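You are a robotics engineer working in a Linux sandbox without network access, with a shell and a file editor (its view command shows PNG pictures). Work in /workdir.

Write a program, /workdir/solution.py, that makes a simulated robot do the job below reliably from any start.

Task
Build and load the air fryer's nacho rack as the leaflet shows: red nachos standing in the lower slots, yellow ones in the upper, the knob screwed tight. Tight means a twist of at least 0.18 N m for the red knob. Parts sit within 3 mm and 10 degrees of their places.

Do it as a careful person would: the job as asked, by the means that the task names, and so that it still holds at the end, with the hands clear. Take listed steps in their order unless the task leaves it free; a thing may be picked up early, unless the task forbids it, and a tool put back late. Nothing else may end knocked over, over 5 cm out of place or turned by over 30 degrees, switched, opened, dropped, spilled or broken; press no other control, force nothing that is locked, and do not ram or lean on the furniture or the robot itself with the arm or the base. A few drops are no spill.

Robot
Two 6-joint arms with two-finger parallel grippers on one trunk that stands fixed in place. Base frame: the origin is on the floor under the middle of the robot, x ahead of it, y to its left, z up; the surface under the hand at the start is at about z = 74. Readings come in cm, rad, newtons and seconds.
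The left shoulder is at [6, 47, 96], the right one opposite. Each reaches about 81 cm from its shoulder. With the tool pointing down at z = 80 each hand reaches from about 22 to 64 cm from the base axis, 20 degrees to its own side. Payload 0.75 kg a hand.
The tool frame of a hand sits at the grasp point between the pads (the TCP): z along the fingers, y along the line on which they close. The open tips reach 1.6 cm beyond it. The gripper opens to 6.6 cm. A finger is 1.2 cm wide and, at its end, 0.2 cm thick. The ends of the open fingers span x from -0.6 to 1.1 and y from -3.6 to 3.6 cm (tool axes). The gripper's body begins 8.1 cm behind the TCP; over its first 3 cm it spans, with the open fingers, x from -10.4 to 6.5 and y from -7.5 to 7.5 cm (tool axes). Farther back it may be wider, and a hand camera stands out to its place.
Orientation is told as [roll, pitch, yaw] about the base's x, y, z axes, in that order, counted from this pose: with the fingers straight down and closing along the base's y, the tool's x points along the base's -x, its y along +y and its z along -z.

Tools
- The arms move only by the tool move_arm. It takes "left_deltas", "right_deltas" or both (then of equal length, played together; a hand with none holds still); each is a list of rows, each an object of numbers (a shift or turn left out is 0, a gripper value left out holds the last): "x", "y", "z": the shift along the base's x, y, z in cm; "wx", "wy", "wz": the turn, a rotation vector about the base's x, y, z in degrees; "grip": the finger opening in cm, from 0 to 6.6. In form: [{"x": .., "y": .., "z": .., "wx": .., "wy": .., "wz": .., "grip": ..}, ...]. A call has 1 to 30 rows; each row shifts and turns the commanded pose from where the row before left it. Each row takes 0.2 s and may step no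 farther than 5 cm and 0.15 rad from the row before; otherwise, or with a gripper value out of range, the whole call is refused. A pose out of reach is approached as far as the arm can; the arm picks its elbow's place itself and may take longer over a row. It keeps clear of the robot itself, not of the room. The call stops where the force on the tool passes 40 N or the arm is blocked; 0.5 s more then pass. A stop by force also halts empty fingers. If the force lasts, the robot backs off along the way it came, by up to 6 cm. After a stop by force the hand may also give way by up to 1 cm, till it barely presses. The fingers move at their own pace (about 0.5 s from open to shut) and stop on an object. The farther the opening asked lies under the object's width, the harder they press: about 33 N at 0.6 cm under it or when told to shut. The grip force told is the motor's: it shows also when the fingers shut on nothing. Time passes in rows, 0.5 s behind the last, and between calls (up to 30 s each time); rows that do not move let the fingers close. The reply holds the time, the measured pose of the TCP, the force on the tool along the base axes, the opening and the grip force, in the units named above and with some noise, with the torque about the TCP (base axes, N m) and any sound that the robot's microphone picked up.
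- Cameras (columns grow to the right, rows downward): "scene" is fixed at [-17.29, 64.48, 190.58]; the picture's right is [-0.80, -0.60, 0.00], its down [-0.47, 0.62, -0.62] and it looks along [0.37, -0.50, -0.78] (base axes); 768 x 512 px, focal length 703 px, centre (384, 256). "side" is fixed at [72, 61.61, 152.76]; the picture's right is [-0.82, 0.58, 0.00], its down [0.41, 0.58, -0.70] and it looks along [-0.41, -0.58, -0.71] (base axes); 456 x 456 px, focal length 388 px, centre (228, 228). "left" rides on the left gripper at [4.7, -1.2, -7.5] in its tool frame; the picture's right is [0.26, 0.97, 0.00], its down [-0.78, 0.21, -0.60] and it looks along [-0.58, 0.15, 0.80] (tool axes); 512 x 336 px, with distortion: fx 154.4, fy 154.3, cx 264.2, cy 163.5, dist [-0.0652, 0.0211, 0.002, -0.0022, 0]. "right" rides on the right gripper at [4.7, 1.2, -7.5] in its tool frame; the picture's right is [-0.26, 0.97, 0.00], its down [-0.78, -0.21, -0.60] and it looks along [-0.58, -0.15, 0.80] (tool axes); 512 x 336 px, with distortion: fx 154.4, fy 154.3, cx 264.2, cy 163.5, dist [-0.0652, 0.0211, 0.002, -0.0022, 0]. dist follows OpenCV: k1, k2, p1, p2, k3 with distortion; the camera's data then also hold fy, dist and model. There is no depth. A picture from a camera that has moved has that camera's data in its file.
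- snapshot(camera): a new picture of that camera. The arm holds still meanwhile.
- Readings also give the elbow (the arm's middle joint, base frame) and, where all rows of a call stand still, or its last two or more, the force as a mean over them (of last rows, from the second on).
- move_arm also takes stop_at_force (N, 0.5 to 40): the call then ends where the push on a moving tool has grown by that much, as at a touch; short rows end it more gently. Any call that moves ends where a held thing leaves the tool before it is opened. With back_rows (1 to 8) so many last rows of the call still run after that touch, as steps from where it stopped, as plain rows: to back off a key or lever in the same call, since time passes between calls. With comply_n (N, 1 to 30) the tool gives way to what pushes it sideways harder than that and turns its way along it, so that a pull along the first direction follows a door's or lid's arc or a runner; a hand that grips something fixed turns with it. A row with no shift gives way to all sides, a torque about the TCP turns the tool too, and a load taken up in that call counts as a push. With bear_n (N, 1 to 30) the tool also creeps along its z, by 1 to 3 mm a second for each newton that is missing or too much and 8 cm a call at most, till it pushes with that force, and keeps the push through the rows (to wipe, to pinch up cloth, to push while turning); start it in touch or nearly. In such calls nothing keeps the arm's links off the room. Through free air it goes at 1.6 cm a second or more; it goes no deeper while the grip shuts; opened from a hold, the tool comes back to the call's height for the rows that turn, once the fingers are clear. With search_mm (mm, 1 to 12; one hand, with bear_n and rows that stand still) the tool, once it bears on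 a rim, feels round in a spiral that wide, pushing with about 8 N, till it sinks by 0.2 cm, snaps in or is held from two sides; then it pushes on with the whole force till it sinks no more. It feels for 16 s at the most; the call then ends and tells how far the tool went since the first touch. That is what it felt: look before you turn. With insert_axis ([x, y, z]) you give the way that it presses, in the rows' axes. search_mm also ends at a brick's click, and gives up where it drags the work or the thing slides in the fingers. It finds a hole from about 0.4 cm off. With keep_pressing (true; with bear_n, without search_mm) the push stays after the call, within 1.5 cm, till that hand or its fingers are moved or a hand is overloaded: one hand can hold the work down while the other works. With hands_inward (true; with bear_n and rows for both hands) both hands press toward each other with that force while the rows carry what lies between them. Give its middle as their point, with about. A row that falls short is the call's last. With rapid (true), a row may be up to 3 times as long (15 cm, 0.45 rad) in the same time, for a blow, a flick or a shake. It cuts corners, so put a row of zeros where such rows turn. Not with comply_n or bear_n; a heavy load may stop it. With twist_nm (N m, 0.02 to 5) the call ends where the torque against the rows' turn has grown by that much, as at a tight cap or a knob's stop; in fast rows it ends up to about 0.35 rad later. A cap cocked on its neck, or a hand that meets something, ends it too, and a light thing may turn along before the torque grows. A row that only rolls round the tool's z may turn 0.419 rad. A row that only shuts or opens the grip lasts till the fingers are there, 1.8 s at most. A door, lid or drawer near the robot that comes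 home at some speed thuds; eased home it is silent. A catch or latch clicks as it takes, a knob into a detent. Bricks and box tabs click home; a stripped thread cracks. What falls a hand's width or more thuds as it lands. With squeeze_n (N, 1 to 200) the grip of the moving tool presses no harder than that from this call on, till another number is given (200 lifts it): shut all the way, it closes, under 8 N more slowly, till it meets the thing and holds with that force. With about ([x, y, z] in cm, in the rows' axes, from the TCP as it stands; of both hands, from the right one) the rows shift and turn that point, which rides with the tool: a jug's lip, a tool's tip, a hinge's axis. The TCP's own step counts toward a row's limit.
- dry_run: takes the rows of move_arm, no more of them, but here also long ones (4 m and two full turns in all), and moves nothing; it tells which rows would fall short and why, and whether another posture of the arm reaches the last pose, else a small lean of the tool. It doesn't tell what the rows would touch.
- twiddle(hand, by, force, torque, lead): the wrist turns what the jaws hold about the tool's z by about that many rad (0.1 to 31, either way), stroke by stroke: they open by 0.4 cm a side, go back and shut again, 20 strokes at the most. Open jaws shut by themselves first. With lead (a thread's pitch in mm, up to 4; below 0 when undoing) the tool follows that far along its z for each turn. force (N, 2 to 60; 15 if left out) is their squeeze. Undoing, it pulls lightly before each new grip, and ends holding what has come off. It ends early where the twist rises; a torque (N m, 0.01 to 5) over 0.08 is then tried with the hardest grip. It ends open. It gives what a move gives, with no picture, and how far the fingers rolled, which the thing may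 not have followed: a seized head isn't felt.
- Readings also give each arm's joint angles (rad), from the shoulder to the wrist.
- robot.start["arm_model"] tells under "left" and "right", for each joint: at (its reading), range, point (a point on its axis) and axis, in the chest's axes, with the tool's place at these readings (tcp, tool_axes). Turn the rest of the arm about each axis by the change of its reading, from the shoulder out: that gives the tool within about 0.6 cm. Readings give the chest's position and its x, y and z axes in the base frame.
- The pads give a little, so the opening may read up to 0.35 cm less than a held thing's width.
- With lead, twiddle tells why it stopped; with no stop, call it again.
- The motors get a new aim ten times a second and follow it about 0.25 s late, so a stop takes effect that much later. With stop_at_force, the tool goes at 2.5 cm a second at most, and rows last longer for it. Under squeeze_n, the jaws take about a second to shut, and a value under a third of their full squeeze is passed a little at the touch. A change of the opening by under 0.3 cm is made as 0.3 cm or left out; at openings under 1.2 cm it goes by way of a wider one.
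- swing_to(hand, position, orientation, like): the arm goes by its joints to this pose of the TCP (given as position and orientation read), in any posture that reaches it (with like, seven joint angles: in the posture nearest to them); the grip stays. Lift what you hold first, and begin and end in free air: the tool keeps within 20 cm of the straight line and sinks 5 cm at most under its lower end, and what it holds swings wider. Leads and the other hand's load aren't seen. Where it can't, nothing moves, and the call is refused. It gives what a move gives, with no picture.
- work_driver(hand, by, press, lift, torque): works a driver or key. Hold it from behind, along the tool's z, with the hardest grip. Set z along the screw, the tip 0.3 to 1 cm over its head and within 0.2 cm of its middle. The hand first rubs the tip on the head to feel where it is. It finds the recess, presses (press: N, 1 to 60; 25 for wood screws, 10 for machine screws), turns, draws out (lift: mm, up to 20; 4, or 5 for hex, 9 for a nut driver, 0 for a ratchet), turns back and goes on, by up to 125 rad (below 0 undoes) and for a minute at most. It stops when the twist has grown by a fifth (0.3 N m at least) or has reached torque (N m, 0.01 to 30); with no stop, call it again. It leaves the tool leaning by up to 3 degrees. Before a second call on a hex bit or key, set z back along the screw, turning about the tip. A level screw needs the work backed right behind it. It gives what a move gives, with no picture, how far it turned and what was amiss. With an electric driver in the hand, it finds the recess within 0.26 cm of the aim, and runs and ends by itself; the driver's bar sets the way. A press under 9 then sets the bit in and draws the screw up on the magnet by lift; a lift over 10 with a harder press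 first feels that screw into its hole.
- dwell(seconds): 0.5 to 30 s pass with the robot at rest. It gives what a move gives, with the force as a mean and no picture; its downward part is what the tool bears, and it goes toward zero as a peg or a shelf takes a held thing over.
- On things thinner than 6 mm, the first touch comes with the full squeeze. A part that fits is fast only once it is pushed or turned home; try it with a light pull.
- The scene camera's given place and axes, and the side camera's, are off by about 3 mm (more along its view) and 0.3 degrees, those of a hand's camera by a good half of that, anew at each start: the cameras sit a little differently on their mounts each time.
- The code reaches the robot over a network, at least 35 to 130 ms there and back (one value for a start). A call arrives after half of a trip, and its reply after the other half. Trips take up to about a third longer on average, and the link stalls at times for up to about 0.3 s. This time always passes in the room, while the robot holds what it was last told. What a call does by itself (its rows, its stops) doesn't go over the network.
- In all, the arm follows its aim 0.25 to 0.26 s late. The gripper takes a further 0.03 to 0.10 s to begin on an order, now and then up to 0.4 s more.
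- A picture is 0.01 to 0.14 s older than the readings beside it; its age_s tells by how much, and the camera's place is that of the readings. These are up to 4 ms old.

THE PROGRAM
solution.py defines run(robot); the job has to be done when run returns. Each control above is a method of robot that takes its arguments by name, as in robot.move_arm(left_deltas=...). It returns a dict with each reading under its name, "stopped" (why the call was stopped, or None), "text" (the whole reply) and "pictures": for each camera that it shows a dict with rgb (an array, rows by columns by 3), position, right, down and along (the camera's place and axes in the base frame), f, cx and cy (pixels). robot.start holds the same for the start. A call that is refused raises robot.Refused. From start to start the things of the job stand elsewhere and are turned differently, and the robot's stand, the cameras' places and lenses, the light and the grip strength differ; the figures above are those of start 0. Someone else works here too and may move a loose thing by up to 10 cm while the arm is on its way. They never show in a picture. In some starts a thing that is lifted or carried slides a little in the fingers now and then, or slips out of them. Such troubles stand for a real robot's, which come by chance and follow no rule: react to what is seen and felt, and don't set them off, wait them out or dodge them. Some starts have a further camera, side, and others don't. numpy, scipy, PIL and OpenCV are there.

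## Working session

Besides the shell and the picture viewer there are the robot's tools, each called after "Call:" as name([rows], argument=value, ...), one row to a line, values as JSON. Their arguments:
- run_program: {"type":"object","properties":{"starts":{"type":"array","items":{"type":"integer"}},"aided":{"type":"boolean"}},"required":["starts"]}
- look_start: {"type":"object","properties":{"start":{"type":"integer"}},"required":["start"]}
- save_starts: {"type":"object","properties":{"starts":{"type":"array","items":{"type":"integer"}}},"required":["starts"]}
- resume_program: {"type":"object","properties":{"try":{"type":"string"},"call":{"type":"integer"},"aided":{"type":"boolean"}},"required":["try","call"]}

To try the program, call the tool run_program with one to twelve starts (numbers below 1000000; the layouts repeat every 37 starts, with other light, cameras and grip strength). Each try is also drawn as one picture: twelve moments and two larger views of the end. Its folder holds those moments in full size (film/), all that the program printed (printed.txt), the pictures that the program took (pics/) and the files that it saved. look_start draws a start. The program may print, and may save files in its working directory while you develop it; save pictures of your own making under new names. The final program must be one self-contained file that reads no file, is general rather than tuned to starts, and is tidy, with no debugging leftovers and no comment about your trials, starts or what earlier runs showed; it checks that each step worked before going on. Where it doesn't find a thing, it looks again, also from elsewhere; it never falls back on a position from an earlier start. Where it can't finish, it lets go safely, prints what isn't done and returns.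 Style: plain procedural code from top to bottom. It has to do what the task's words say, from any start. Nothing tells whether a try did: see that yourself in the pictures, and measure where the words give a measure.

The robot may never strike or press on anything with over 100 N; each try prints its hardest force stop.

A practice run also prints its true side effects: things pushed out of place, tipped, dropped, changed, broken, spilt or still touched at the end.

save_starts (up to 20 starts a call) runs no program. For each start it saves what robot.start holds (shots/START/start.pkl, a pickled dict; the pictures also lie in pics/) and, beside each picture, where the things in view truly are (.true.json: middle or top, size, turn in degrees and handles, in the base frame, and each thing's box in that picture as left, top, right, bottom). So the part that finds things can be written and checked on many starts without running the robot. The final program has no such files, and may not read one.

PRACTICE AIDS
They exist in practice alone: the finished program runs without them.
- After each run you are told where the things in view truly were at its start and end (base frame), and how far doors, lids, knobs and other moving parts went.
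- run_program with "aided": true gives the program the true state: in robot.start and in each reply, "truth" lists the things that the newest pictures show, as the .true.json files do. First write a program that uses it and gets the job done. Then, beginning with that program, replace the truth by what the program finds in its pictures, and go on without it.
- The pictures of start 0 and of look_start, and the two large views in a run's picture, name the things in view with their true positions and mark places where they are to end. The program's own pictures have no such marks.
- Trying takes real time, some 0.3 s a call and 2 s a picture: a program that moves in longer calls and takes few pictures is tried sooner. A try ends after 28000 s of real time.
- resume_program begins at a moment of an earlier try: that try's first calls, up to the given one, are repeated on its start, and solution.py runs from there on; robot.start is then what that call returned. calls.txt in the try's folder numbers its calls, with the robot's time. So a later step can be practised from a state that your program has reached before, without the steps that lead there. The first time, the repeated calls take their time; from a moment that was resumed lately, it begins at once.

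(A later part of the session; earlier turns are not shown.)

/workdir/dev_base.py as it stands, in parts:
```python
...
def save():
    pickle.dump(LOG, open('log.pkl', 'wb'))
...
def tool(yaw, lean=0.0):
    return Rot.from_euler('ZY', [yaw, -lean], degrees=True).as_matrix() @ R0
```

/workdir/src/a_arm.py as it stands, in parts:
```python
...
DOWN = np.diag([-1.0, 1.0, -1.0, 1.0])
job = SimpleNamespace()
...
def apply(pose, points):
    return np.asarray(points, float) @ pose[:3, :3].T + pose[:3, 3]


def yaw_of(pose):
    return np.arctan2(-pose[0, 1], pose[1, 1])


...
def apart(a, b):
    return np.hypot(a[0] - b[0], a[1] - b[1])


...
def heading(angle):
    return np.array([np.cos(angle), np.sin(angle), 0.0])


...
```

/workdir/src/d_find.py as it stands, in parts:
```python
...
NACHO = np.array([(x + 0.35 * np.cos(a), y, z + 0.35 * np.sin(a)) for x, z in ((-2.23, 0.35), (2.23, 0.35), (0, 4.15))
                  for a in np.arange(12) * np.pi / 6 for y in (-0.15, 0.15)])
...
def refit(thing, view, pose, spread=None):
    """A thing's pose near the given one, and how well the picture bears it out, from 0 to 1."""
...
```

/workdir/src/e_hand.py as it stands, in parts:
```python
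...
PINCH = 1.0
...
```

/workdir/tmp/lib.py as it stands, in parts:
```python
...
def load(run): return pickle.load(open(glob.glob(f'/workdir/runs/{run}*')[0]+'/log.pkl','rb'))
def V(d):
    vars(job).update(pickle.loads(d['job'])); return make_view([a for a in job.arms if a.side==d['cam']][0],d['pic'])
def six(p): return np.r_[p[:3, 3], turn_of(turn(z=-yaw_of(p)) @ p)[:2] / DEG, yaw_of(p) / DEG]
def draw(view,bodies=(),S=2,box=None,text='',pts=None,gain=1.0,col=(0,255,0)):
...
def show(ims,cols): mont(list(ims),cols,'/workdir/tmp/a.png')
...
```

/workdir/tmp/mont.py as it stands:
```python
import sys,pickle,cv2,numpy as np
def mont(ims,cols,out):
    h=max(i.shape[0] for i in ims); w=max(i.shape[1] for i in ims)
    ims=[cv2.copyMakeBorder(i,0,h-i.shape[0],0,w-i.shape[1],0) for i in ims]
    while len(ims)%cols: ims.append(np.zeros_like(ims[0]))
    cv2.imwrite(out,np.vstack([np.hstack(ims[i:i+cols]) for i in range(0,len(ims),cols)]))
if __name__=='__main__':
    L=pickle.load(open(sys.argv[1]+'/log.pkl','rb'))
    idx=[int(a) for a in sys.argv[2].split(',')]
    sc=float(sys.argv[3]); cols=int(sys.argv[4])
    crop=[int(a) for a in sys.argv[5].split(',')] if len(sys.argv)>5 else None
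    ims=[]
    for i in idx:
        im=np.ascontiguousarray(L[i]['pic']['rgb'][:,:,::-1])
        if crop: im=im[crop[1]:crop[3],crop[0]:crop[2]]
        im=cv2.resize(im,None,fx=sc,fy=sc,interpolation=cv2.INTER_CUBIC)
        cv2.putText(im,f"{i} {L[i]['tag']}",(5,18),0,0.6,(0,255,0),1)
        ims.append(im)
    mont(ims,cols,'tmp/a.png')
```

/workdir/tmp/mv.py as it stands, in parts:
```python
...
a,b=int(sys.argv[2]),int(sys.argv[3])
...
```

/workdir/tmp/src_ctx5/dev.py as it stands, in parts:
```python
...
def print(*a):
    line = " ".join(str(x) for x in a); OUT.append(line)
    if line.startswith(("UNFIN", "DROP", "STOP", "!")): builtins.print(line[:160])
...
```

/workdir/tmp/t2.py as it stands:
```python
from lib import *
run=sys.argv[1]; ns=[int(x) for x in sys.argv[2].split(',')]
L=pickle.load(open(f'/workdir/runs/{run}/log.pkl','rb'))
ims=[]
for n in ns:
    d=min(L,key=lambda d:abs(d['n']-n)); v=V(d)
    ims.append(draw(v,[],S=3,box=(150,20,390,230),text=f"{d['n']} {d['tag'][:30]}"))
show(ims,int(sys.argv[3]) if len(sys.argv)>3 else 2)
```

View /workdir/tmp/a.png

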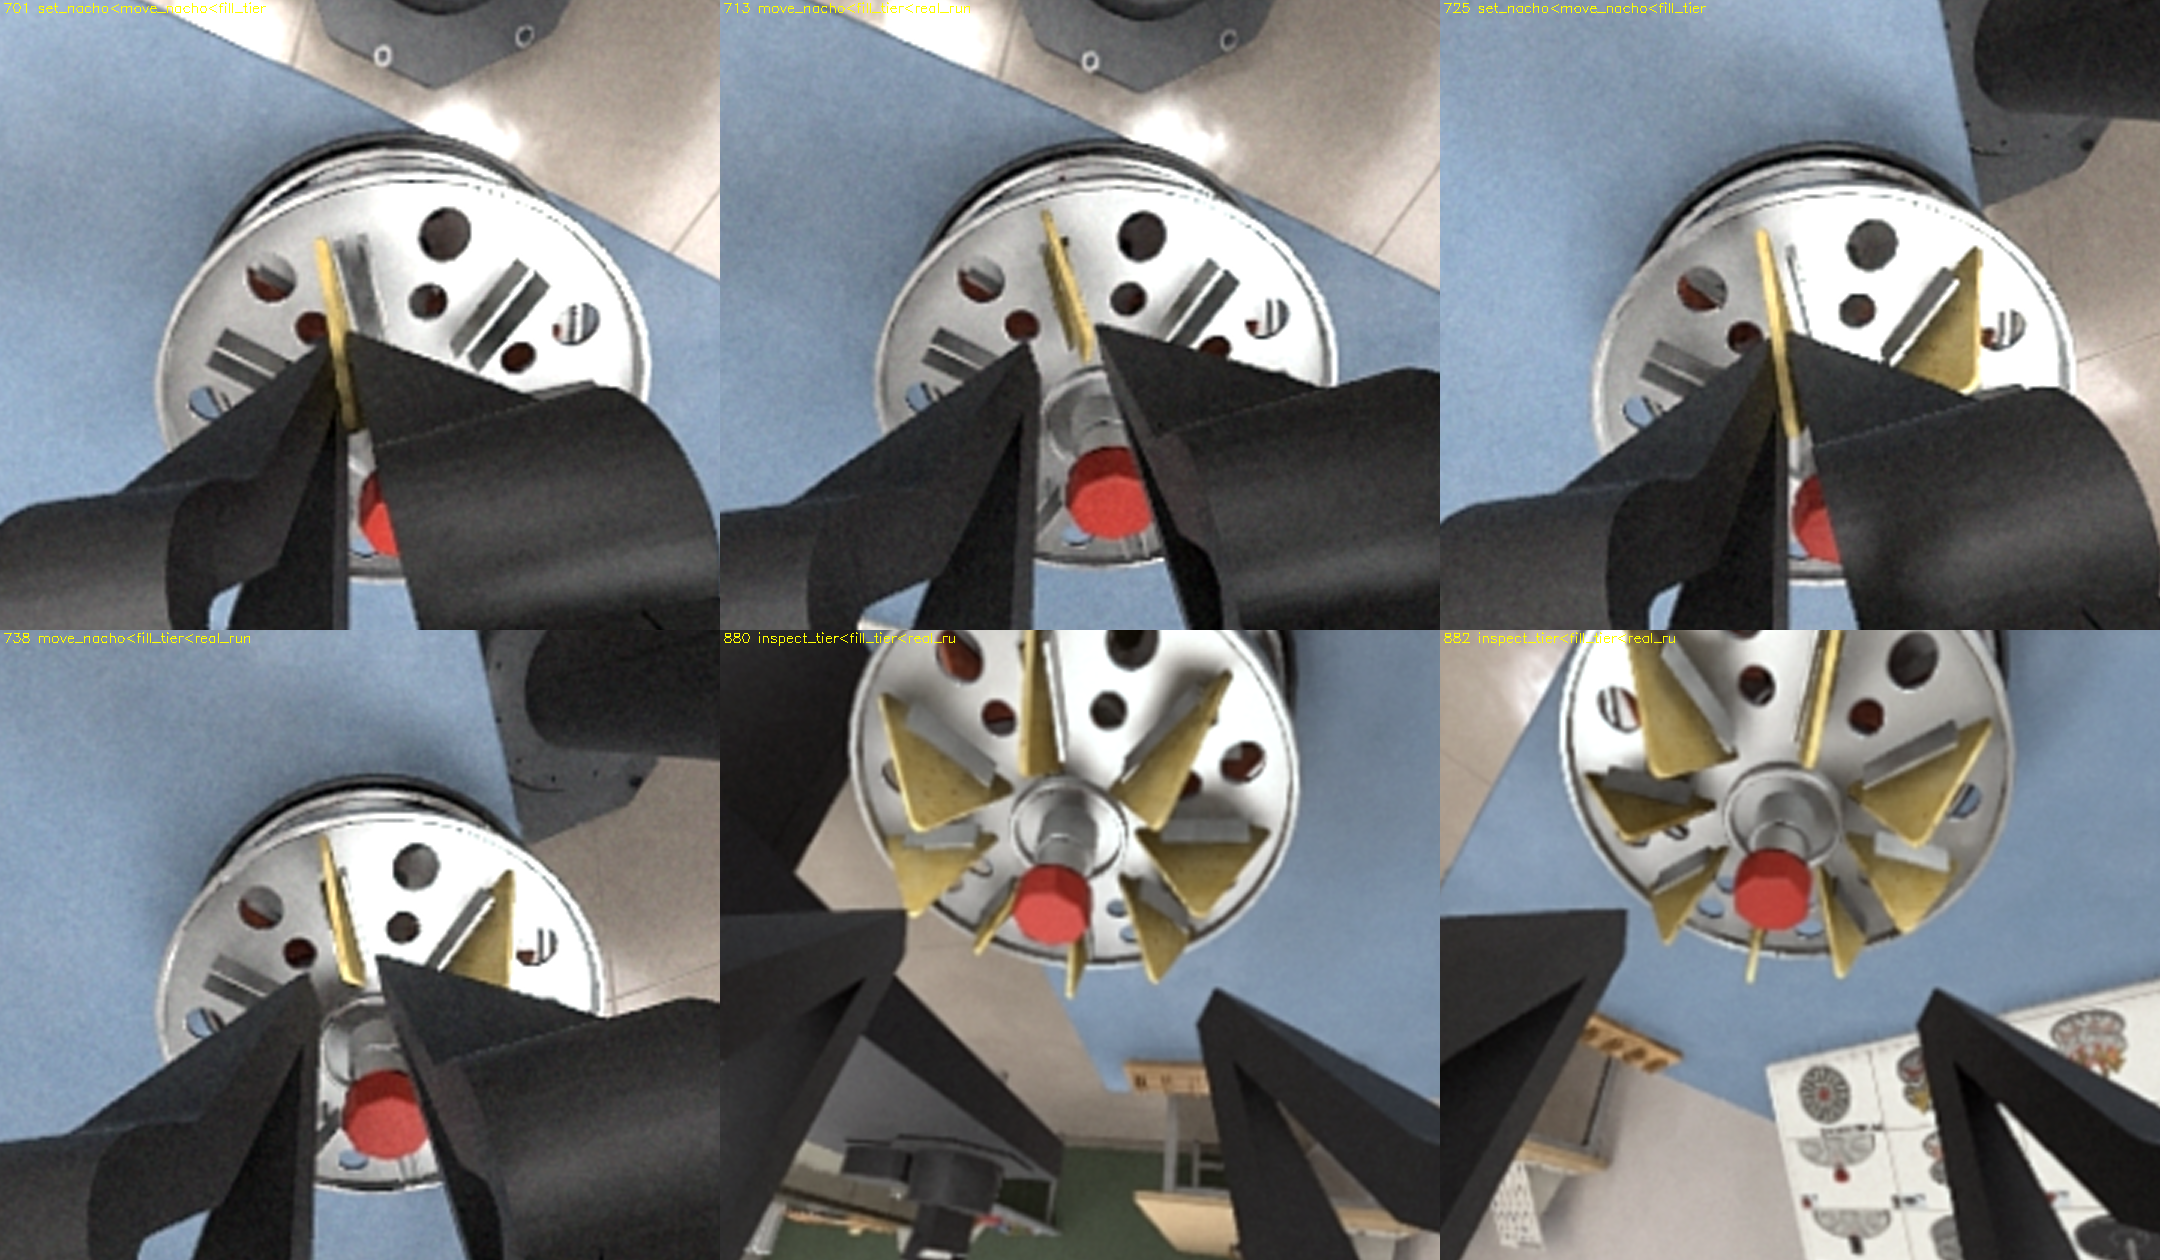

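```bash
cd /workdir/tmp && cat mv.py; python3 mv.py 036_start9 686 699; cat > t3.py <<'E'
from lib import *
run=sys.argv[1]; n=int(sys.argv[2])
L=pickle.load(open(f'/workdir/runs/{run}/log.pkl','rb'))
d=min(L,key=lambda d:abs(d['n']-n)); v=V(d); arm=[a for a in job.arms if a.side==d['cam']][0]
S=arm.stand; p,m=refit(S,v,S.pose); print(six(S.pose),six(p),m,'tool',six(v.tool@DOWN))
T=d['truth']; T=T['things'] if isinstance(T,dict) else T
print([(t['name'][:6],t['centre'],t['yaw']) for t in T if 'nacho' in t['name'] and abs(t['centre'][1]-p[1,3])<6])
print([(p@s)[:2,3] for s in S.slots])
show([draw(v,[apply(p@s,NACHO) for s in S.slots]+[apply(p,S.bodies[0])],S=4,box=(110,20,420,230))],1)
E
python3 t3.py 036_start9 691
```

```text
import sys,pickle,glob,numpy as np
np.set_printoptions(precision=2,suppress=True,linewidth=170)
M=pickle.load(open(glob.glob(f'/workdir/runs/{sys.argv[1]}*')[0]+'/mov.pkl','rb'))
a,b=int(sys.argv[2]),int(sys.argv[3])
for n,name,kw,o in M:
    if a<=n<=b:
        h='left' if 'left_deltas' in kw or kw.get('hand')=='left' else 'right'; rows=kw.get(h+'_deltas',[])
        S=np.array([[r.get(k,0) for k in ('x','y','z','wx','wy','wz')] for r in rows]).reshape(-1,6)
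        print(n,name[:5],h[0],len(rows),S.sum(0),'->',np.array(o[h+'_position']),'F',np.array(o[h+'_contact_force']),o[h+'_opening'],(o['stopped'] or '')[:400 if len(sys.argv)>4 else 40])
        if len(sys.argv)>4 and a==b: print(S); print(o['text'])
686 move_ l 11 [-0.3   0.18  6.12 -0.21  0.78 39.71] -> [37.21  2.58 96.17] F [-3.8  5.5 -7.8] 3.92 
688 move_ r 1 [0 0 0 0 0 0] -> [ 35.33 -42.11  98.77] F [-1.5  0.8 -0.9] 1.76 
689 move_ l 18 [-1.43 38.93  0.51 -0.63  2.1  54.92] -> [35.99 41.32 98.69] F [10.9 -2.7  1.3] 3.92 
690 move_ r 24 [ -0.37   5.89 -17.51  -0.04   4.38  90.27] -> [ 35.05 -36.17  81.88] F [3.7 1.5 6. ] 1.76 
692 move_ r 2 [-0.53  0.   -1.95  0.59 -0.28 -0.98] -> [ 35.21 -36.09  80.83] F [ 1.5 -2.1 23.8] 1.76 
693 move_ r 1 [-0.77 -0.21 -0.19 -0.63  1.87 -0.22] -> [ 34.69 -36.09  80.62] F [ 3.3  1.2 25.3] 1.76 
694 move_ r 1 [ 0.04 -0.17 -0.59 -0.55 -0.1   0.65] -> [ 34.62 -36.06  80.37] F [ 0.   1.  32.7] 1.84 
695 move_ r 1 [ 0.21 -0.14 -0.49  0.23  0.38 -0.24] -> [ 33.7  -36.74  78.44] F [-1.6  0.1  5. ] 1.76 
696 move_ r 1 [ 1.07  0.76  0.09  1.11 -2.7  -0.02] -> [ 34.43 -36.26  78.37] F [-9.1 -3.6  3.6] 1.76 
697 move_ r 1 [ 0.16 -0.01  0.   -0.3  -0.36  0.38] -> [ 34.6  -36.22  78.35] F [-9.9 -4.8  4.9] 1.76 
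698 move_ r 1 [0 0 0 0 0 0] -> [ 34.72 -36.17  78.36] F [-10.7  -5.6   2.4] 0.14 
699 move_ r 3 [ 0.26  0.11  3.38  0.45 -1.11 -0.09] -> [ 34.62 -36.16  80.76] F [-1.3 -1.6 -9.2] 0.14 
[ 45.89 -36.02  73.8   -0.09  -0.12  -1.13] [ 45.59 -36.12  73.81  -0.09  -0.13  -1.44] 0.8134715025906736 tool [ 35.08 -35.69  81.94   0.32   0.28  89.09]
[]
[array([ 34.74, -35.84]), array([ 37.84, -35.92]), array([ 40.94, -36.  ]), array([ 44.03, -36.07]), array([ 47.13, -36.15]), array([ 50.23, -36.23]), array([ 53.33, -36.31]), array([ 56.43, -36.39])]
```

View /workdir/tmp/a.png

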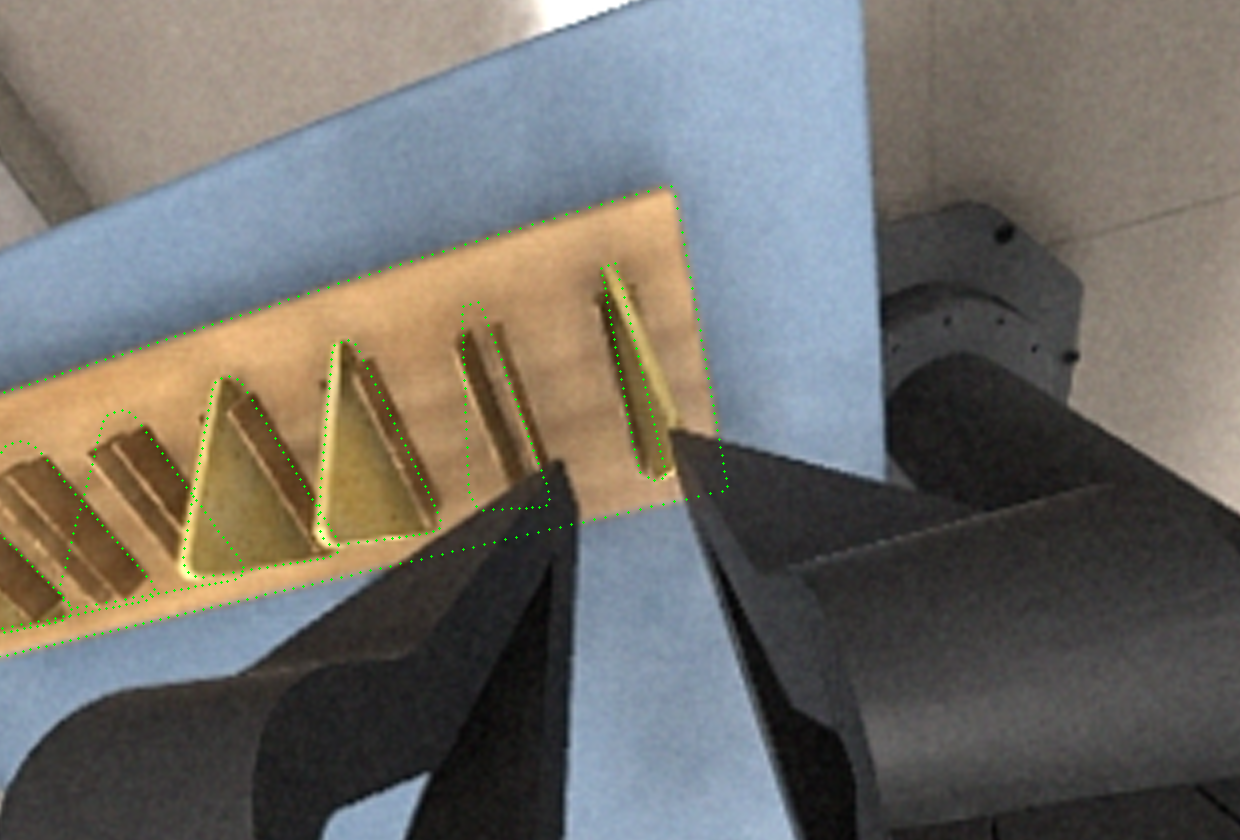

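```bash
cd /workdir; python3 - <<'E'
import pickle,numpy as np
for s in (0,2,4,5,7,8,9,10,11,12,16):
    M=pickle.load(open(f'/workdir/runs/036_start{s}/mov.pkl','rb'))
    K=pickle.load(open(f'/workdir/runs/036_start{s}/marks.pkl','rb')); n3=K['3'][0]
    out=[]
    for n,name,kw,o in M:
        h='left' if 'left_deltas' in kw else 'right'
        if n>n3 and o[h+'_contact_force'][2]>13 and o[h+'_opening']<2: out.append((n,h[0],o[h+'_contact_force'][2],o[h+'_opening']))
    print(s,out[:14])
E
awk '/^nacho 3[3-9]|^nacho 4[01]/{f=1} /^nacho 44/{f=0} f' runs/036_start10/out.txt | cut -c1-110 | head -90
```

```text
0 [(193, 'l', 14.7, 0.13), (194, 'l', 19.7, 0.13), (224, 'l', 14.8, 0.13), (225, 'l', 28.3, 0.16), (234, 'l', 29.2, 0.13), (244, 'l', 19.9, 0.13)]
2 []
4 [(394, 'r', 17.3, 0.15)]
5 [(278, 'r', 13.2, 0.18), (279, 'r', 13.8, 0.16), (302, 'r', 15.2, 0.16), (311, 'r', 18.5, 0.18), (320, 'r', 15.9, 0.16), (321, 'r', 18.9, 0.18), (330, 'r', 19.1, 0.18), (332, 'r', 17.7, 0.16)]
7 []
8 []
9 [(692, 'r', 23.8, 1.76), (693, 'r', 25.3, 1.76), (694, 'r', 32.7, 1.84)]
10 [(422, 'r', 16.3, 0.14), (818, 'l', 19.1, 1.86), (819, 'l', 18.1, 1.86), (882, 'l', 15.5, 0.14)]
11 [(364, 'r', 13.4, 0.15)]
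12 []
16 []
nacho 346 left red stand 6 -> 3 lean 0 cost 5.9
  refit stand [49.78 42.06 73.77 -0.09  0.11 -9.96] 0.84 140
  nacho [-0.11  0.   -0.   -0.57  0.01 -0.2 ] 0.38 15
  lower 352 0.6 [-0.2  0.9  5.2  0.2 -0.  -0.1] [3.5 0.1 3.9] 1.83
  lower 353 0.52 [ 0.   0.3 -0.5  0.  -0.   0.2] [ 1.9 -0.2  3.8] 1.83
  took 0.14 [ 0.3 -0.1 -1.2 -0.1 -0.1  0.2]
  nacho [ 0.23 -0.01 -0.28  0.19 -0.55  0.35] 0.67 16
  refit rack [36.71 -2.02 75.05 -0.26 -0.09 65.11] 0.96 89
  lower 358 0.5 [ 2.4 -1.1  8.7  0.2 -0.2  0.2] [-8.8 18.7 -0.1] 0.14
  lower 359 0.2 [-0.9  1.8  0.8  0.8  0.5 -0.1] [ 4.1 -8.2  2.2] 0.14
  lower 360 0.08 [-1.1  1.7 -1.   0.7  0.2 -0.2] [ 0.9 -0.7  1.4] 0.14
  lower 361 -0.1 [-0.1 -0.6 -1.6 -0.  -0.1  0.2] [ 3.7 -5.4  1.4] 0.14
  lower 362 0.55 [-0.3 -0.4  9.1 -0.4  0.1  0.3] [ 3.3 -7.9  2.1] 0.14
  lower 363 0.55 [ 1.7 -1.6  8.8 -0.4 -0.5 -0.1] [-10.   19.7   1.8] 0.14
  lower 364 0.2 [-0.  -1.5  7.8 -0.2 -0.1 -0. ] [  9.6 -19.1   7.4] 0.14
  lower 365 0.55 [-0.8 -2.   6.7 -0.4  0.  -0.3] [  6.9 -16.7  10.5] 0.14
  lower 366 0.2 [-1.5 -0.7  6.3 -0.1 -0.1 -0.5] [  6.9 -18.6   9.9] 0.14
  set [-1.5 -0.7  6.3 -0.1 -0.1 -0.5]
NOT IN 366 0.6313124279327269
  nacho [-0.02 -0.02 -0.49  0.37 -1.73  0.42] 0.71 20
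  refit rack [36.71 -1.96 75.07 -0.21  0.05 61.74] 0.96 104
  lower 370 0.2 [-0.4  2.8  9.9  1.9  0.6  0.3] [ 3.  -6.5  2. ] 0.14
  lower 371 0.2 [-1.2  0.7  9.4  1.2  0.9 -0.1] [-8.2 17.7  2.4] 0.14
  lower 372 0.5 [ 0.5  0.2 -0.8  0.6 -0.1 -0.3] [ 5.7 -9.4  1.4] 0.14
  lower 373 0.55 [-1.  -0.6  9.2 -0.1  0.2 -0.1] [ 1.5 -4.6  0.6] 0.14
  lower 374 0.55 [ 1.4 -1.1  9.  -0.4 -0.   0.3] [ 2.3 -5.5  2.9] 0.14
  lower 375 0.2 [ 1.6  0.7  6.1 -0.  -0.1  0.2] [  6.4 -10.1   4.1] 0.14
  lower 376 0.2 [ 1.4  0.6  6.1 -0.  -0.3  0.1] [  8.3 -12.1   5.4] 0.14
  lower 377 0.2 [-2.2 -1.7  7.7 -0.2  0.1 -0.1] [0.6 2.2 2.3] 0.14
  lower 378 0.2 [-2.  -1.6  6.  -0.4  0.1 -0.2] [  5.8 -16.9   8.9] 0.14
  lower 379 0.2 [ 0.1  1.   6.3  0.3 -0.2 -0.3] [-9.8 16.6  3. ] 0.14
  lower 380 0.55 [ 1.3 -0.6  5.8 -0.2 -0.3  0.4] [-4.2  3.7 11. ] 0.14
  set [ 1.3 -0.6  5.8 -0.2 -0.3  0.4]
  refit rack [36.8  -1.9  75.04 -0.01  0.55 62.62] 0.83 101
  nacho [-0.11  0.02  0.   -0.22  0.   -0.32] 0.66 25
nacho 383 right red stand 1 -> 4 lean 0 cost 2.3
  refit stand [ 46.18 -33.22  73.91  -0.01  -0.03  -6.8 ] 0.86 155
  nacho [ 0.01 -0.    0.   -0.32  0.01 -0.18] 0.94 34
  lower 389 0.6 [-1.   0.8  5.9 -0.4  0.  -0.2] [2.4 1.1 5. ] 1.77
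  lower 390 0.59 [-0.1 -0.1 -0.6  0.  -0.1 -0.2] [2.5 1.5 5.2] 1.77
  took 0.14 [-0.  -0.3 -1.4  0.1 -0.2 -0.1]
  nacho [ 0.38  0.02 -0.34 -0.27 -0.08 -0.45] 0.65 15
  refit rack [36.5  -1.57 75.    0.21  0.19 63.16] 0.99 74
  lower 395 0.2 [ 1.  -1.5 10.8  0.2 -0.  -0.1] [-4.9 -8.9  2.7] 0.14
  lower 396 0.5 [-0.9  0.   5.7  0.1  0.2  0.1] [ -8.1 -11.8   1.8] 0.14
  lower 397 0.5 [-0.9  0.4 -0.1 -0.3 -0.1  0.1] [-4.  -8.1  3.4] 0.14
  lower 398 0.55 [-0.5  2.7 11.2  0.4 -0.2  0.2] [1.5 4.3 4.5] 0.14
  lower 399 0.2 [ 0.6 -0.1  9.   0.1  0.  -0.1] [2.1 4.1 3.9] 0.14
  lower 400 0.55 [ 0.1 -1.3  3.1 -0.1  0.1 -0.2] [1.9 2.2 4.1] 0.14
  lower 401 0.2 [ 0.1 -0.5 -0.1 -0.3 -0.   0.2] [ -7.2 -10.8   4.4] 0.14
  set [ 0.1 -0.5 -0.1 -0.3 -0.   0.2]
  refit rack [36.49 -1.56 74.99  0.08  0.14 63.2 ] 0.94 110
  nacho [ 0.03  0.03 -0.    0.3   0.19  0.25] 0.64 25
nacho 404 right red stand 4 -> 5 lean 0 cost 4.3
  refit stand [ 46.17 -33.2   73.87  -0.03  -0.07  -6.79] 0.77 143
  nacho [-0.01 -0.   -0.   -0.28  0.07  0.36] 0.73 32
  lower 409 0.6 [ 0.4 -0.4  5.9  0.  -0.3  0. ] [2.5 0.  4.1] 1.83
  lower 410 0.59 [-1.1  0.1 -2.4 -0.2  0.4  0.2] [-11.2  -4.8   3.8] 1.83
  lower 411 -0.24 [ 0.7  0.6 -2.2 -0.1 -0.1 -0.3] [-8.2 -2.2  3.5] 1.83
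  took 0.14 [ 0.9  0.7 -2.2  0.  -0.1 -0.2]
  nacho [ 0.01  0.01 -0.21  0.01 -4.26 -0.2 ] 0.28 8
  refit rack [36.5  -1.58 74.99  0.04  0.12 63.17] 1.0 83
  lower 416 0.2 [ 0.5 -0.3  9.8 -0.1  0.2  0.2] [2.9 3.4 3.8] 0.14
  lower 417 0.5 [-0.9 -2.3  3.7 -0.   0.2  0.2] [4.3 4.6 3.5] 0.14
  lower 418 0.2 [-0.2  0.   2.1 -0.1 -0.2 -0.3] [ -8.6 -13.1   3. ] 0.14
  lower 419 0.21 [-0.4  0.6  1.   0.3  0.1  0.3] [ -9.4 -10.3   2.2] 0.14
  lower 420 0.1 [ 0.7 -0.1 -1.3 -0.3 -0.   0. ] [-11.6 -13.7   2.1] 0.14
  lower 421 0.55 [ 1.8  0.3 12.3  0.3 -0.1 -0.4] [ 7.5  8.6 11.6] 0.14
  lower 422 0.55 [ 2.5  0.4 11.7  0.2 -0.5  0.2] [ 7.6  5.6 16.3] 0.14
  set [ 2.5  0.4 11.7  0.2 -0.5  0.2]
NOT IN 422 1.1724704720620451
  nacho [ 0.41  0.02 -0.38 -0.27 -0.08 -0.46] 0.62 15
  refit rack [36.44 -1.55 75.   -0.01  0.06 64.62] 1.0 82
  lower 426 0.2 [-1.8 -0.6  7.2 -0.1  0.5  0. ] [-10.1 -13.1   1.1] 0.14
  lower 427 0.2 [ 0.6  0.1  5.7 -0.2  0.1  0.2] [-11.1 -12.8   2.6] 0.14
  lower 428 0.5 [ 1.1  0.6  0.8  0.4 -0.3 -0.1] [3.  2.8 4.9] 0.14
  lower 429 0.08 [-2.   0.1 -0.5 -0.5 -0.1 -0.1] [-10.3 -13.5   1.3] 0.14
  lower 430 -0.05 [ 0.1  2.  -0.8  0.3 -0.1  0.1] [-1.   0.4  2. ] 0.14
  lower 431 -0.08 [ 0.2 -1.3 -1.  -0.2  0.5  0.2] [ -9.3 -11.8   1.4] 0.14
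  lower 432 0.55 [ 0.1  0.5 11.6 -0.  -0.1  0.2] [3.7 2.7 4.1] 0.14
  lower 433 0.55 [-0.8  0.9  6.7  0.1  0.1 -0.2] [2.  4.1 4.3] 0.14
  lower 434 0.55 [ 0.4 -0.4  0.2 -0.2 -0.2 -0. ] [2.  4.1 4.8] 0.14
  set [ 0.4 -0.4  0.2 -0.2 -0.2 -0. ]
  refit rack [36.46 -1.56 75.02  0.11  0.06 64.84] 0.95 93
  nacho [0.1  0.04 0.   0.28 0.05 0.13] 0.62 23
nacho 437 right red stand 5 -> 6 lean 0 cost 5.0
  refit stand [ 46.23 -33.2   73.85  -0.04  -0.1   -6.86] 0.76 136
  nacho [-0.02  0.   -0.   -0.37 -0.11  0.33] 0.86 37
  lower 442 0.6 [-0.8 -0.8  3.9 -0.1  0.4 -0.1] [-12.3  -4.    2.7] 1.83
  lower 443 0.39 [ 1.1  1.7  0.7  0.1 -0.6  0.2] [4.1 0.7 4.8] 1.83
```

```bash
cd /workdir && awk '/^nacho 26/{f=1} f' runs/036_start5/out.txt | cut -c1-100 | head -42; echo ....; grep -E '^nacho|^stand|excess|pan route|MARK' runs/036_start16/out.txt | head -24 | cut -c1-140;  awk '/^nacho 3[3-4]/{f=1} f' runs/036_start16/out.txt | head -12 | cut -c1-120
```

```text
nacho 260 right red stand 5 -> 5 lean 0 cost 4.5
  refit stand [ 46.54 -34.76  73.82  -0.02   0.04  -5.95] 0.78 141
  nacho [-0.02 -0.03  0.    0.2  -0.06  0.92] 0.85 34
  lower 265 0.6 [-1.6  0.6  3.6  0.2  0.5 -0.3] [-10.2  -1.8   3.8] 1.77
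  lower 266 0.2 [ 2.  -0.4  2.6  0.  -0.5 -0. ] [-2.3 -1.   4. ] 1.77
  lower 267 0.2 [ 0.1  0.8  1.   0.2 -0.  -0.1] [ 0.5 -0.6  3.4] 1.77
  lower 268 0.1 [-0.8 -0.4 -0.3 -0.2  0.2  0.3] [-4.2 -2.1  3.5] 1.77
  took 0.16 [-1.1 -0.6 -0.5 -0.4  0.2  0.4]
  nacho [-0.16 -0.01  0.21  0.14  1.84  0.25] 0.57 16
  refit rack [ 35.82   1.41  75.15   0.06   0.43 -41.82] 0.95 97
  lower 273 0.2 [-0.   0.4 13.4 -1.1  0.6  0.1] [2.1 3.8 4.5] 0.16
  lower 274 0.5 [-0.2 -0.3  8.2 -0.9  0.4 -0. ] [1.6 2.8 4.8] 0.16
  lower 275 0.5 [ 0.5 -0.3  0.6 -0.4 -0.1  0.1] [4.1 6.9 2.8] 0.16
  lower 276 0.55 [-0.8  1.  13.3  0.2  0.2 -0.1] [1.1 4.2 5.1] 0.16
  lower 277 0.55 [-0.1  0.3  9.3  0.1 -0.   0. ] [ 3.1  7.8 10. ] 0.16
  lower 278 0.55 [-0.2  1.6  9.   0.4 -0.1 -0. ] [ 1.2  5.6 13.2] 0.18
  lower 279 0.55 [ 0.1  2.   7.1  0.6 -0.4  0.1] [-3.6 -0.4 13.8] 0.16
  set [ 0.1  2.   7.1  0.6 -0.4  0.1]
NOT IN 279 0.7072720008549425
  nacho [-0.   -0.01  0.27  0.13  3.25  0.25] 0.6 15
  refit rack [ 35.87   1.37  75.18   0.01   0.54 -37.89] 0.11 10
  refit rack [ 35.74   1.2   75.15   0.19   0.46 -36.64] 0.97 99
  lower 283 0.2 [ 0.7 -0.4 13.9 -1.4  0.3 -0.1] [1.8 4.6 2.6] 0.16
  lower 284 0.5 [-0.4  1.4 10.7 -0.5  0.8  0.1] [2.  3.7 4.4] 0.16
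  lower 285 0.5 [ 0.8 -0.5  5.5 -0.5  0.1  0.1] [2.2 4.1 4.3] 0.16
  lower 286 0.5 [ 2.   1.4  3.3  0.3 -0.5 -0.2] [ 9.9 13.7 10.4] 0.18
  lower 287 0.2 [-3.9 -0.  -1.1  0.1  0.6  0. ] [2.4 4.7 3.7] 0.16
  lower 288 -0.11 [-2.1 -0.4 -2.  -0.3  0.2  0.1] [ -9.7 -12.8   2.2] 0.16
  lower 289 -0.2 [ 2.9  0.9 -1.9  0.1 -0.6  0. ] [-2.7 -1.8  3.8] 0.16
  lower 290 0.2 [-0.2 -0.1 10.8  0.2  0.1 -0.1] [3.5 5.8 3. ] 0.16
  lower 291 0.55 [-0.7  0.3  8.7 -0.1  0.2  0. ] [-10.1 -17.1   5.5] 0.16
  lower 292 0.55 [-0.   1.7  8.2  0.4 -0.1  0.2] [ 2.4  5.6 12.1] 0.18
  set [-0.   1.7  8.2  0.4 -0.1  0.2]
NOT IN 292 0.819226425239151
  nacho [-0.05 -0.01  0.26  0.03  3.69  0.26] 0.88 23
  refit rack [ 35.72   1.07  75.17   0.23   0.43 -35.59] 0.96 87
  lower 296 0.5 [ 0.7 -0.5  9.8 -0.1 -0.1 -0.1] [2.6 3.4 4. ] 0.16
  lower 297 0.5 [-0.9  0.8  5.1 -0.1  0.1 -0. ] [2.4 3.1 4.8] 0.16
  lower 298 0.5 [-0.8  0.2  0.1  0.   0.1  0.1] [1.5 3.9 4.6] 0.16
  lower 299 0.55 [ 0.1 -0.  10.8  0.5 -0.1 -0.1] [1.3 4.1 5.2] 0.16
  lower 300 0.55 [-0.2 -0.3  7.4 -0.  -0.3  0.1] [ -8.6 -17.    4.4] 0.16
  lower 301 0.55 [ 0.6  2.1  7.1  0.2 -0.2  0.1] [ -8.9 -14.9  10.5] 0.16
....
MARK survey 55 t 97.8
pan route [[62.2, 7.5], [44.9, 7.7]] [55.29 67.1 ] left
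pan route [[53.9, 8.1], [44.9, 7.7]] [55.29 67.1 ] left
pan route [[45.3, 7.8]] [55.52 67.46] left
MARK 1 133 t 203.3
pan route [[45.1, 7.7]] [55.46 67.26] left
MARK 2 194 t 267.9
MARK 3 232 t 307.6
stand left [ 64.32  45.44  73.88  -0.03   0.01 -12.1 ] ['red', 'yellow', 'red', 'red', 'yellow', 'yellow', 'red', 'yellow']
excess 11.784881456293867
excess -0.251770703261343
stand right [ 57.83 -29.74  73.88  -0.01  -0.05   7.11] ['yellow', 'red', 'yellow', 'yellow', 'red', 'red', 'yellow', 'red']
excess 7.969344821205091
excess -0.4561479984699375
nacho 272 right red stand 1 -> 6 lean 14 cost 16.8
nacho 297 right red stand 4 -> 7 lean 24 cost 28.2
nacho 320 right red stand 5 -> 5 lean 34 cost 38.6
nacho 325 right red stand 5 -> 5 lean 34 cost 38.6
nacho 329 right red stand 5 -> 5 lean 34 cost 38.6
nacho 333 right red stand 5 -> 5 lean 34 cost 38.6
nacho 337 right red stand 5 -> 5 lean 34 cost 38.6
nacho 341 right red stand 5 -> 5 lean 34 cost 38.6
nacho 345 right red stand 5 -> 5 lean 34 cost 38.6
nacho 349 right red stand 5 -> 5 lean 34 cost 38.6
nacho 333 right red stand 5 -> 5 lean 34 cost 38.6
  refit stand [ 50.23 -30.4   73.84  -0.13  -0.07   7.29] 0.38 38
  refit stand [ 50.41 -30.59  73.89  -0.12  -0.06   7.33] 0.89 92
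nacho 337 right red stand 5 -> 5 lean 34 cost 38.6
  refit stand [ 50.22 -30.4   73.88  -0.13  -0.06   7.27] 0.41 38
  refit stand [ 50.41 -30.6   73.9   -0.12  -0.06   7.34] 0.83 84
nacho 341 right red stand 5 -> 5 lean 34 cost 38.6
  refit stand [ 50.1  -30.45  73.9   -0.12  -0.06   7.21] 0.37 35
  refit stand [ 50.4  -30.58  73.9   -0.12  -0.05   7.33] 0.9 91
nacho 345 right red stand 5 -> 5 lean 34 cost 38.6
  refit stand [ 50.21 -30.43  73.88  -0.13  -0.06   7.3 ] 0.37 34
  refit stand [ 50.46 -30.6   73.91  -0.12  -0.05   7.32] 0.91 92
```

```bash
cd /workdir/tmp && python3 - <<'E'
import pickle
L=pickle.load(open('/workdir/runs/036_start5/log.pkl','rb'))
for d in L:
    if d['n']>=215:
        T=d['truth']; T=T['things'] if isinstance(T,dict) else T
        print(d['n'],d['tag'][:10],[(t['centre'],t['yaw'],t['tilt']) for t in T if 'nacho' in t['name'] and t['centre'][2]>77.8])
E
python3 t2.py 036_start5 262,271,283,305
```

```text
216 read_stand []
218 read_stand []
221 take_nacho []
229 set_nacho< [([31.0, -1.3, 80.6], -133.0, 2)]
239 move_nacho []
242 take_nacho []
249 set_nacho< [([35.3, -3.2, 80.6], -88.0, 0)]
260 move_nacho []
263 take_nacho []
272 set_nacho< [([30.0, 1.4, 80.0], -177.0, 5)]
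282 set_nacho< [([30.0, 1.6, 80.2], -176.0, 1)]
295 set_nacho< [([29.9, 0.9, 80.0], -170.0, 2)]
305 set_nacho< [([50.6, -34.7, 78.8], -95.0, 2)]
314 set_nacho< [([50.4, -34.3, 79.0], -95.0, 0)]
324 set_nacho< [([50.4, -34.1, 78.9], -95.0, 0)]
```

View /workdir/tmp/a.png

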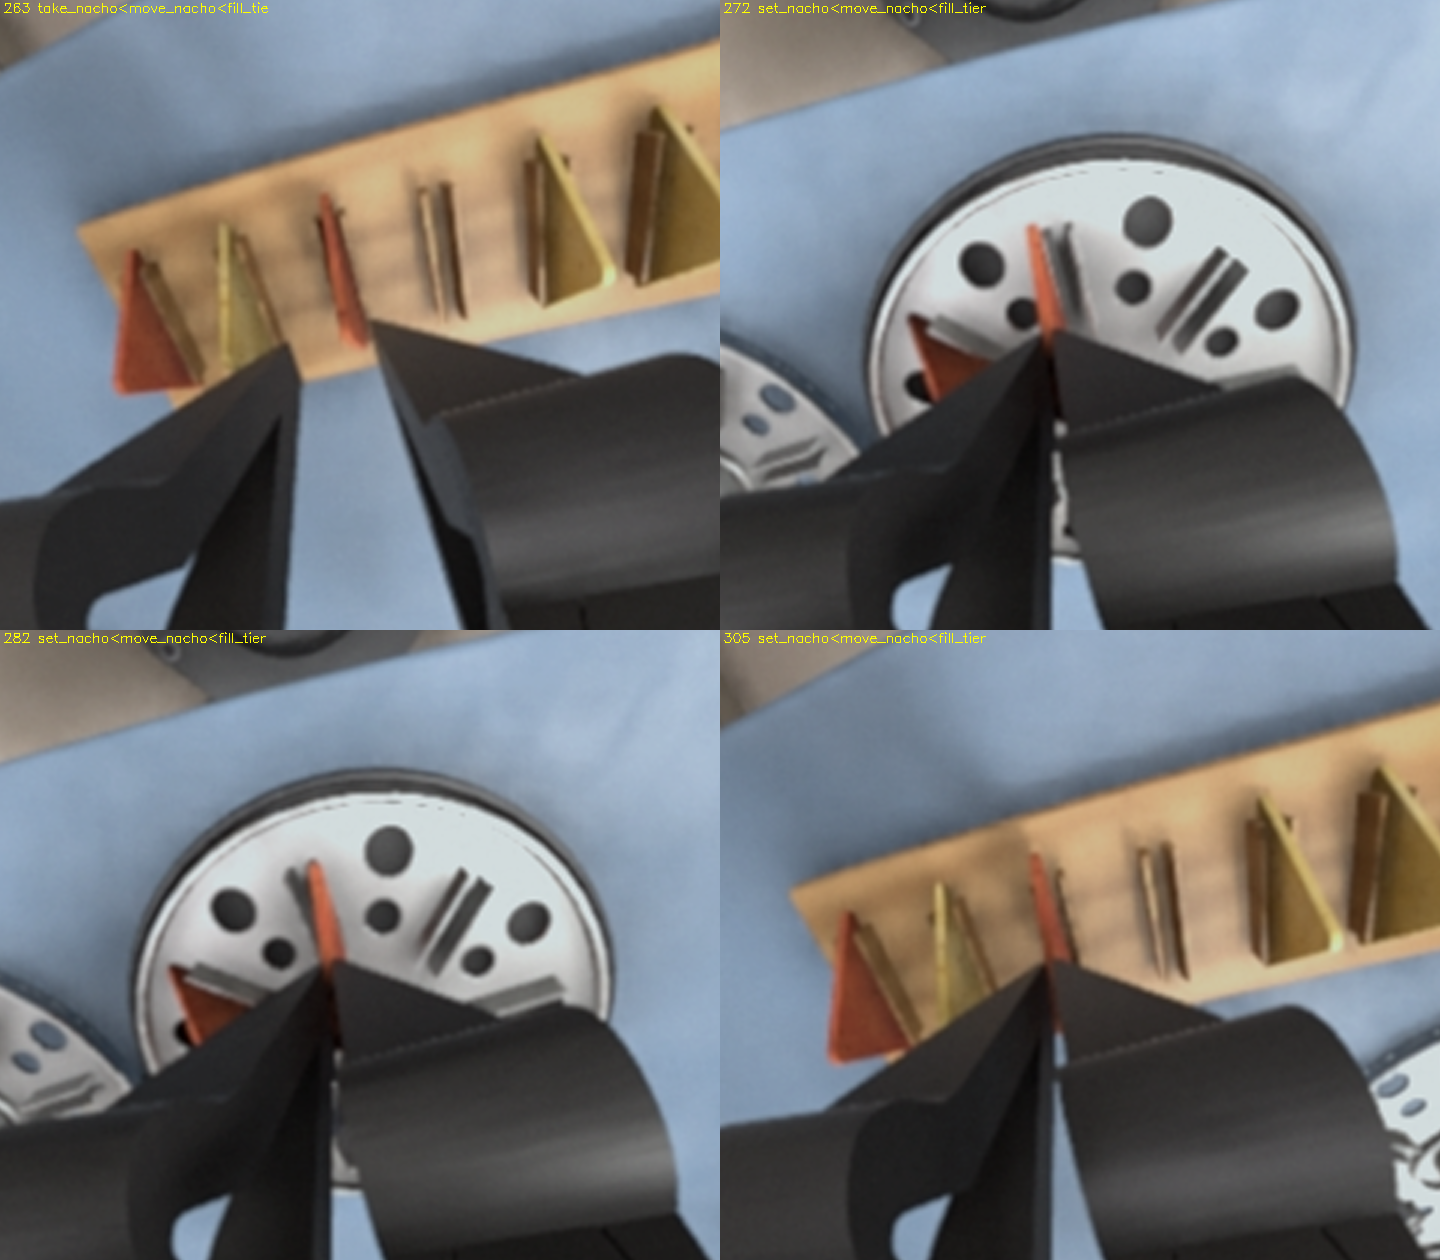

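```bash
cd /workdir/tmp && cat > t4.py <<'E'
from lib import *
rows=[]
for dname in sorted(glob.glob('/workdir/runs/036_*')):
    D=pickle.load(open(dname+'/drives.pkl','rb'))
    for n,side,q0,p0,goal,p1,q1,cnt,rest in D:
        if cnt==1: rows.append((int(dname.split('start')[1]),side=='left',*(goal-q0)*1000,*p0,*p1,*(q1-goal)*1000,*q0))
R=np.array(rows); np.save('dr.npy',R); print(len(R))
d,p0,p1,e,q=R[:,2:8],R[:,8:14],R[:,14:20],R[:,20:26],R[:,26:32]
ok=abs(e[:,1])<8
for j in range(6):
    print('joint',j)
    for name,sel in (('same',(p0[:,j]*p1[:,j]>0.9)),('rev',(p0[:,j]*p1[:,j]<-0.9)),('other',abs(p0[:,j]*p1[:,j])<=0.9)):
        o=[]
        for a,b in ((0,1),(1,2.5),(2.5,5),(5,10),(10,20),(20,99)):
            s=sel&ok&(abs(d[:,j])>=a)&(abs(d[:,j])<b)
            if s.sum()>10: x=e[s,j]*np.sign(d[s,j]); o.append('%d-%d: n%d %.1f±%.1f'%(a,b,s.sum(),x.mean(),x.std()))
        print('  ',name,' | '.join(o))
E
python3 t4.py
```

```text
3471
joint 0
   same 0-1: n587 0.5±1.2 | 1-2: n433 0.5±1.5 | 2-5: n109 0.5±2.3 | 5-10: n40 -1.4±1.6
   rev 1-2: n262 -0.1±1.5 | 2-5: n202 0.1±1.8 | 5-10: n36 0.5±2.1
   other 0-1: n1096 -0.4±1.0 | 1-2: n565 -0.2±1.4 | 2-5: n42 0.0±1.9
joint 1
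   same 0-1: n1037 -0.1±1.8 | 1-2: n313 -0.1±2.1 | 2-5: n579 -0.4±2.6 | 5-10: n794 -0.9±3.1 | 10-20: n576 0.1±2.9 | 20-99: n30 0.3±3.8
   rev 5-10: n20 -4.0±2.1
   other 
joint 2
   same 0-1: n357 1.3±3.9 | 1-2: n284 1.5±3.3 | 2-5: n453 1.2±4.4 | 5-10: n616 0.9±5.3 | 10-20: n437 0.8±6.9 | 20-99: n16 0.5±9.6
   rev 1-2: n120 0.5±3.9 | 2-5: n239 0.6±4.3 | 5-10: n258 1.3±5.6 | 10-20: n82 1.4±6.7
   other 0-1: n278 -1.0±2.8 | 1-2: n143 0.2±3.1 | 2-5: n49 0.6±3.6 | 5-10: n28 0.8±5.7 | 10-20: n19 -1.4±4.8
joint 3
   same 0-1: n314 1.6±3.1 | 1-2: n371 1.7±3.3 | 2-5: n233 2.0±3.6 | 5-10: n87 2.1±5.5 | 10-20: n23 1.0±6.5
   rev 1-2: n246 0.1±2.9 | 2-5: n637 1.1±2.9 | 5-10: n375 2.0±3.5 | 10-20: n76 2.1±4.3 | 20-99: n22 2.3±3.3
   other 0-1: n482 -0.6±2.4 | 1-2: n327 0.2±2.7 | 2-5: n133 1.8±3.5 | 5-10: n35 1.7±3.3 | 10-20: n18 -0.1±2.7
joint 4
   same 0-1: n113 2.1±4.0 | 1-2: n187 1.1±4.1 | 2-5: n288 1.2±4.9 | 5-10: n651 0.3±5.0 | 10-20: n1002 0.8±5.3 | 20-99: n383 0.6±6.1
   rev 1-2: n70 -0.2±5.0 | 2-5: n166 -0.7±4.7 | 5-10: n160 -0.2±5.3 | 10-20: n104 -0.9±5.7 | 20-99: n40 -3.4±6.0
   other 0-1: n94 -1.1±4.0 | 1-2: n57 0.1±4.4 | 2-5: n13 -1.3±4.0 | 5-10: n26 -1.7±5.4 | 10-20: n30 -1.8±5.1
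joint 5
   same 0-1: n314 1.3±3.0 | 1-2: n450 1.6±3.0 | 2-5: n398 2.0±4.0 | 5-10: n178 3.8±6.2 | 10-20: n40 2.6±7.3
   rev 1-2: n226 -0.6±3.2 | 2-5: n419 -0.7±3.3 | 5-10: n327 -0.1±4.4 | 10-20: n95 -0.1±5.5 | 20-99: n12 -1.3±4.7
   other 0-1: n426 -1.0±2.7 | 1-2: n334 -0.3±2.6 | 2-5: n97 0.2±3.1 | 5-10: n48 -0.3±3.7 | 10-20: n16 1.9±5.1
```

```bash
cd /workdir/tmp && cat > t5.py <<'E'
from lib import *
for dname in sorted(glob.glob('/workdir/runs/036_*')):
    L=pickle.load(open(dname+'/log.pkl','rb')); out=[]
    for d in L:
        if not d['tag'].startswith('set_nacho'): continue
        v=V(d); T=d['truth']; T=T['things'] if isinstance(T,dict) else T
        p,m=refit(job.tier,v,job.tier.pose)
        R=[t for t in T if 'rack' in t['name'] and apart(t['centre'],p[:3,3])<2 and abs(t['centre'][2]-1.05-p[2,3])<1]
        if m<.45 or not R: continue
        off=np.subtract(R[0]['centre'],p[:3,3]+(0,0,1.03))
        pin=apply(v.tool,(0,0,PINCH))+off
        N=[t for t in T if 'nacho' in t['name'] and np.linalg.norm(np.subtract(t['centre'],pin))<3 and t['centre'][2]>R[0]['centre'][2]+2.2]
        if not N: continue
        e=np.subtract(N[0]['centre'],pin)+(0,0,0.65); ax=heading(yaw_of(v.tool))
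        out.append('%s%+.0f,%+.0f,%d'%(d['cam'][0],e@ax*10,e[2]*10,N[0]['tilt']))
    print(dname[-8:],' '.join(out))
E
python3 t5.py
```

```text
6_start0 l+1,-7,5 l+1,-6,4 l+1,-7,4
_start10 l+0,+2,2 l-1,+4,2 l-1,+3,2 l-2,-5,3 l-1,-4,1 r-0,+2,1 r-2,+4,0 r-1,+3,0 r+1,-2,2 r-2,+3,2 r-1,+2,0 r+1,+2,0 r-2,+1,1 l-5,-2,3 l-0,-1,3 l-2,-1,2 l+0,+2,2 r+0,-2,2 r-1,+1,0
_start11 l+1,+3,1 l+0,+4,1 l-1,+2,1 l-0,+3,2 r-1,+3,1 r-0,+2,1 r-1,+2,1 r-0,+1,2 r-1,+2,0 r-0,+1,0 l-1,+0,2 l-1,+3,2 l-2,+3,3 l-1,+3,0
_start12 l-1,+3,1 l-1,+2,0 l-0,+3,2 l-1,+5,1 r-1,+2,1 r-2,+2,1 r-1,+4,1 r-2,+3,1 r-2,+3,0 r+1,+2,1 r+1,+4,0 l-1,+5,1 l-0,+3,0 l+1,+4,1 l-0,+3,2
_start16 r-0,+2,2 r-0,+4,1 l-2,+2,2 l-1,+4,0 l-2,+3,2 l-1,+3,1
6_start2 l+1,+3,0 l+1,+2,1 l+1,+2,2 l+0,+3,1 r-0,+2,1 r-1,+3,2 r+0,+3,0 r-1,+4,2 l+1,+3,1 l-1,+2,1 l+1,+2,0 l-1,+3,1 r+1,+1,1 r+2,+2,0
6_start3 
6_start4 l+1,+2,1 l-0,+2,1 l-0,+3,0 l-1,+3,0 r+1,+2,1 r+3,+2,2 r+0,-3,3 r-1,-1,3 r-1,+1,0 r+1,+2,0 l+1,+3,0 l+0,+3,1 l-1,+3,1 l-1,+3,2 r+3,+2,1
6_start5 r+2,+3,0 r+2,-7,5 r+3,-6,2
6_start7 l+1,+3,2 l+1,+3,0 l+1,+1,2 l+1,+3,0 r+0,+3,1 r-2,+1,0 r-1,+2,2 r-0,+1,1 l-0,+2,1 l-1,+2,1 l-0,+2,2 l-1,+4,0
6_start8 l-1,+1,1 l+0,+2,1 l-2,+2,2 l-0,+3,0 r-2,+3,1 r-2,+3,0 r-2,+4,2 r-2,+5,1 r+1,+1,0 l-2,+4,1 l-2,+3,0 l-3,+3,1 l+0,+3,1 l-1,+4,1 r-1,+1,0
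6_start9 r-1,+4,2 r-0,+6,1 r-2,+2,2 r+1,+4,1 l+1,+1,1 l+1,+2,1 l+1,+3,1 l+1,-2,3 l-1,+3,2 l-1,+2,2 l-0,+3,0 l-1,+3,2 l-1,+3,3 l-0,+4,0 l+1,+2,1 l-1,-0,0
```

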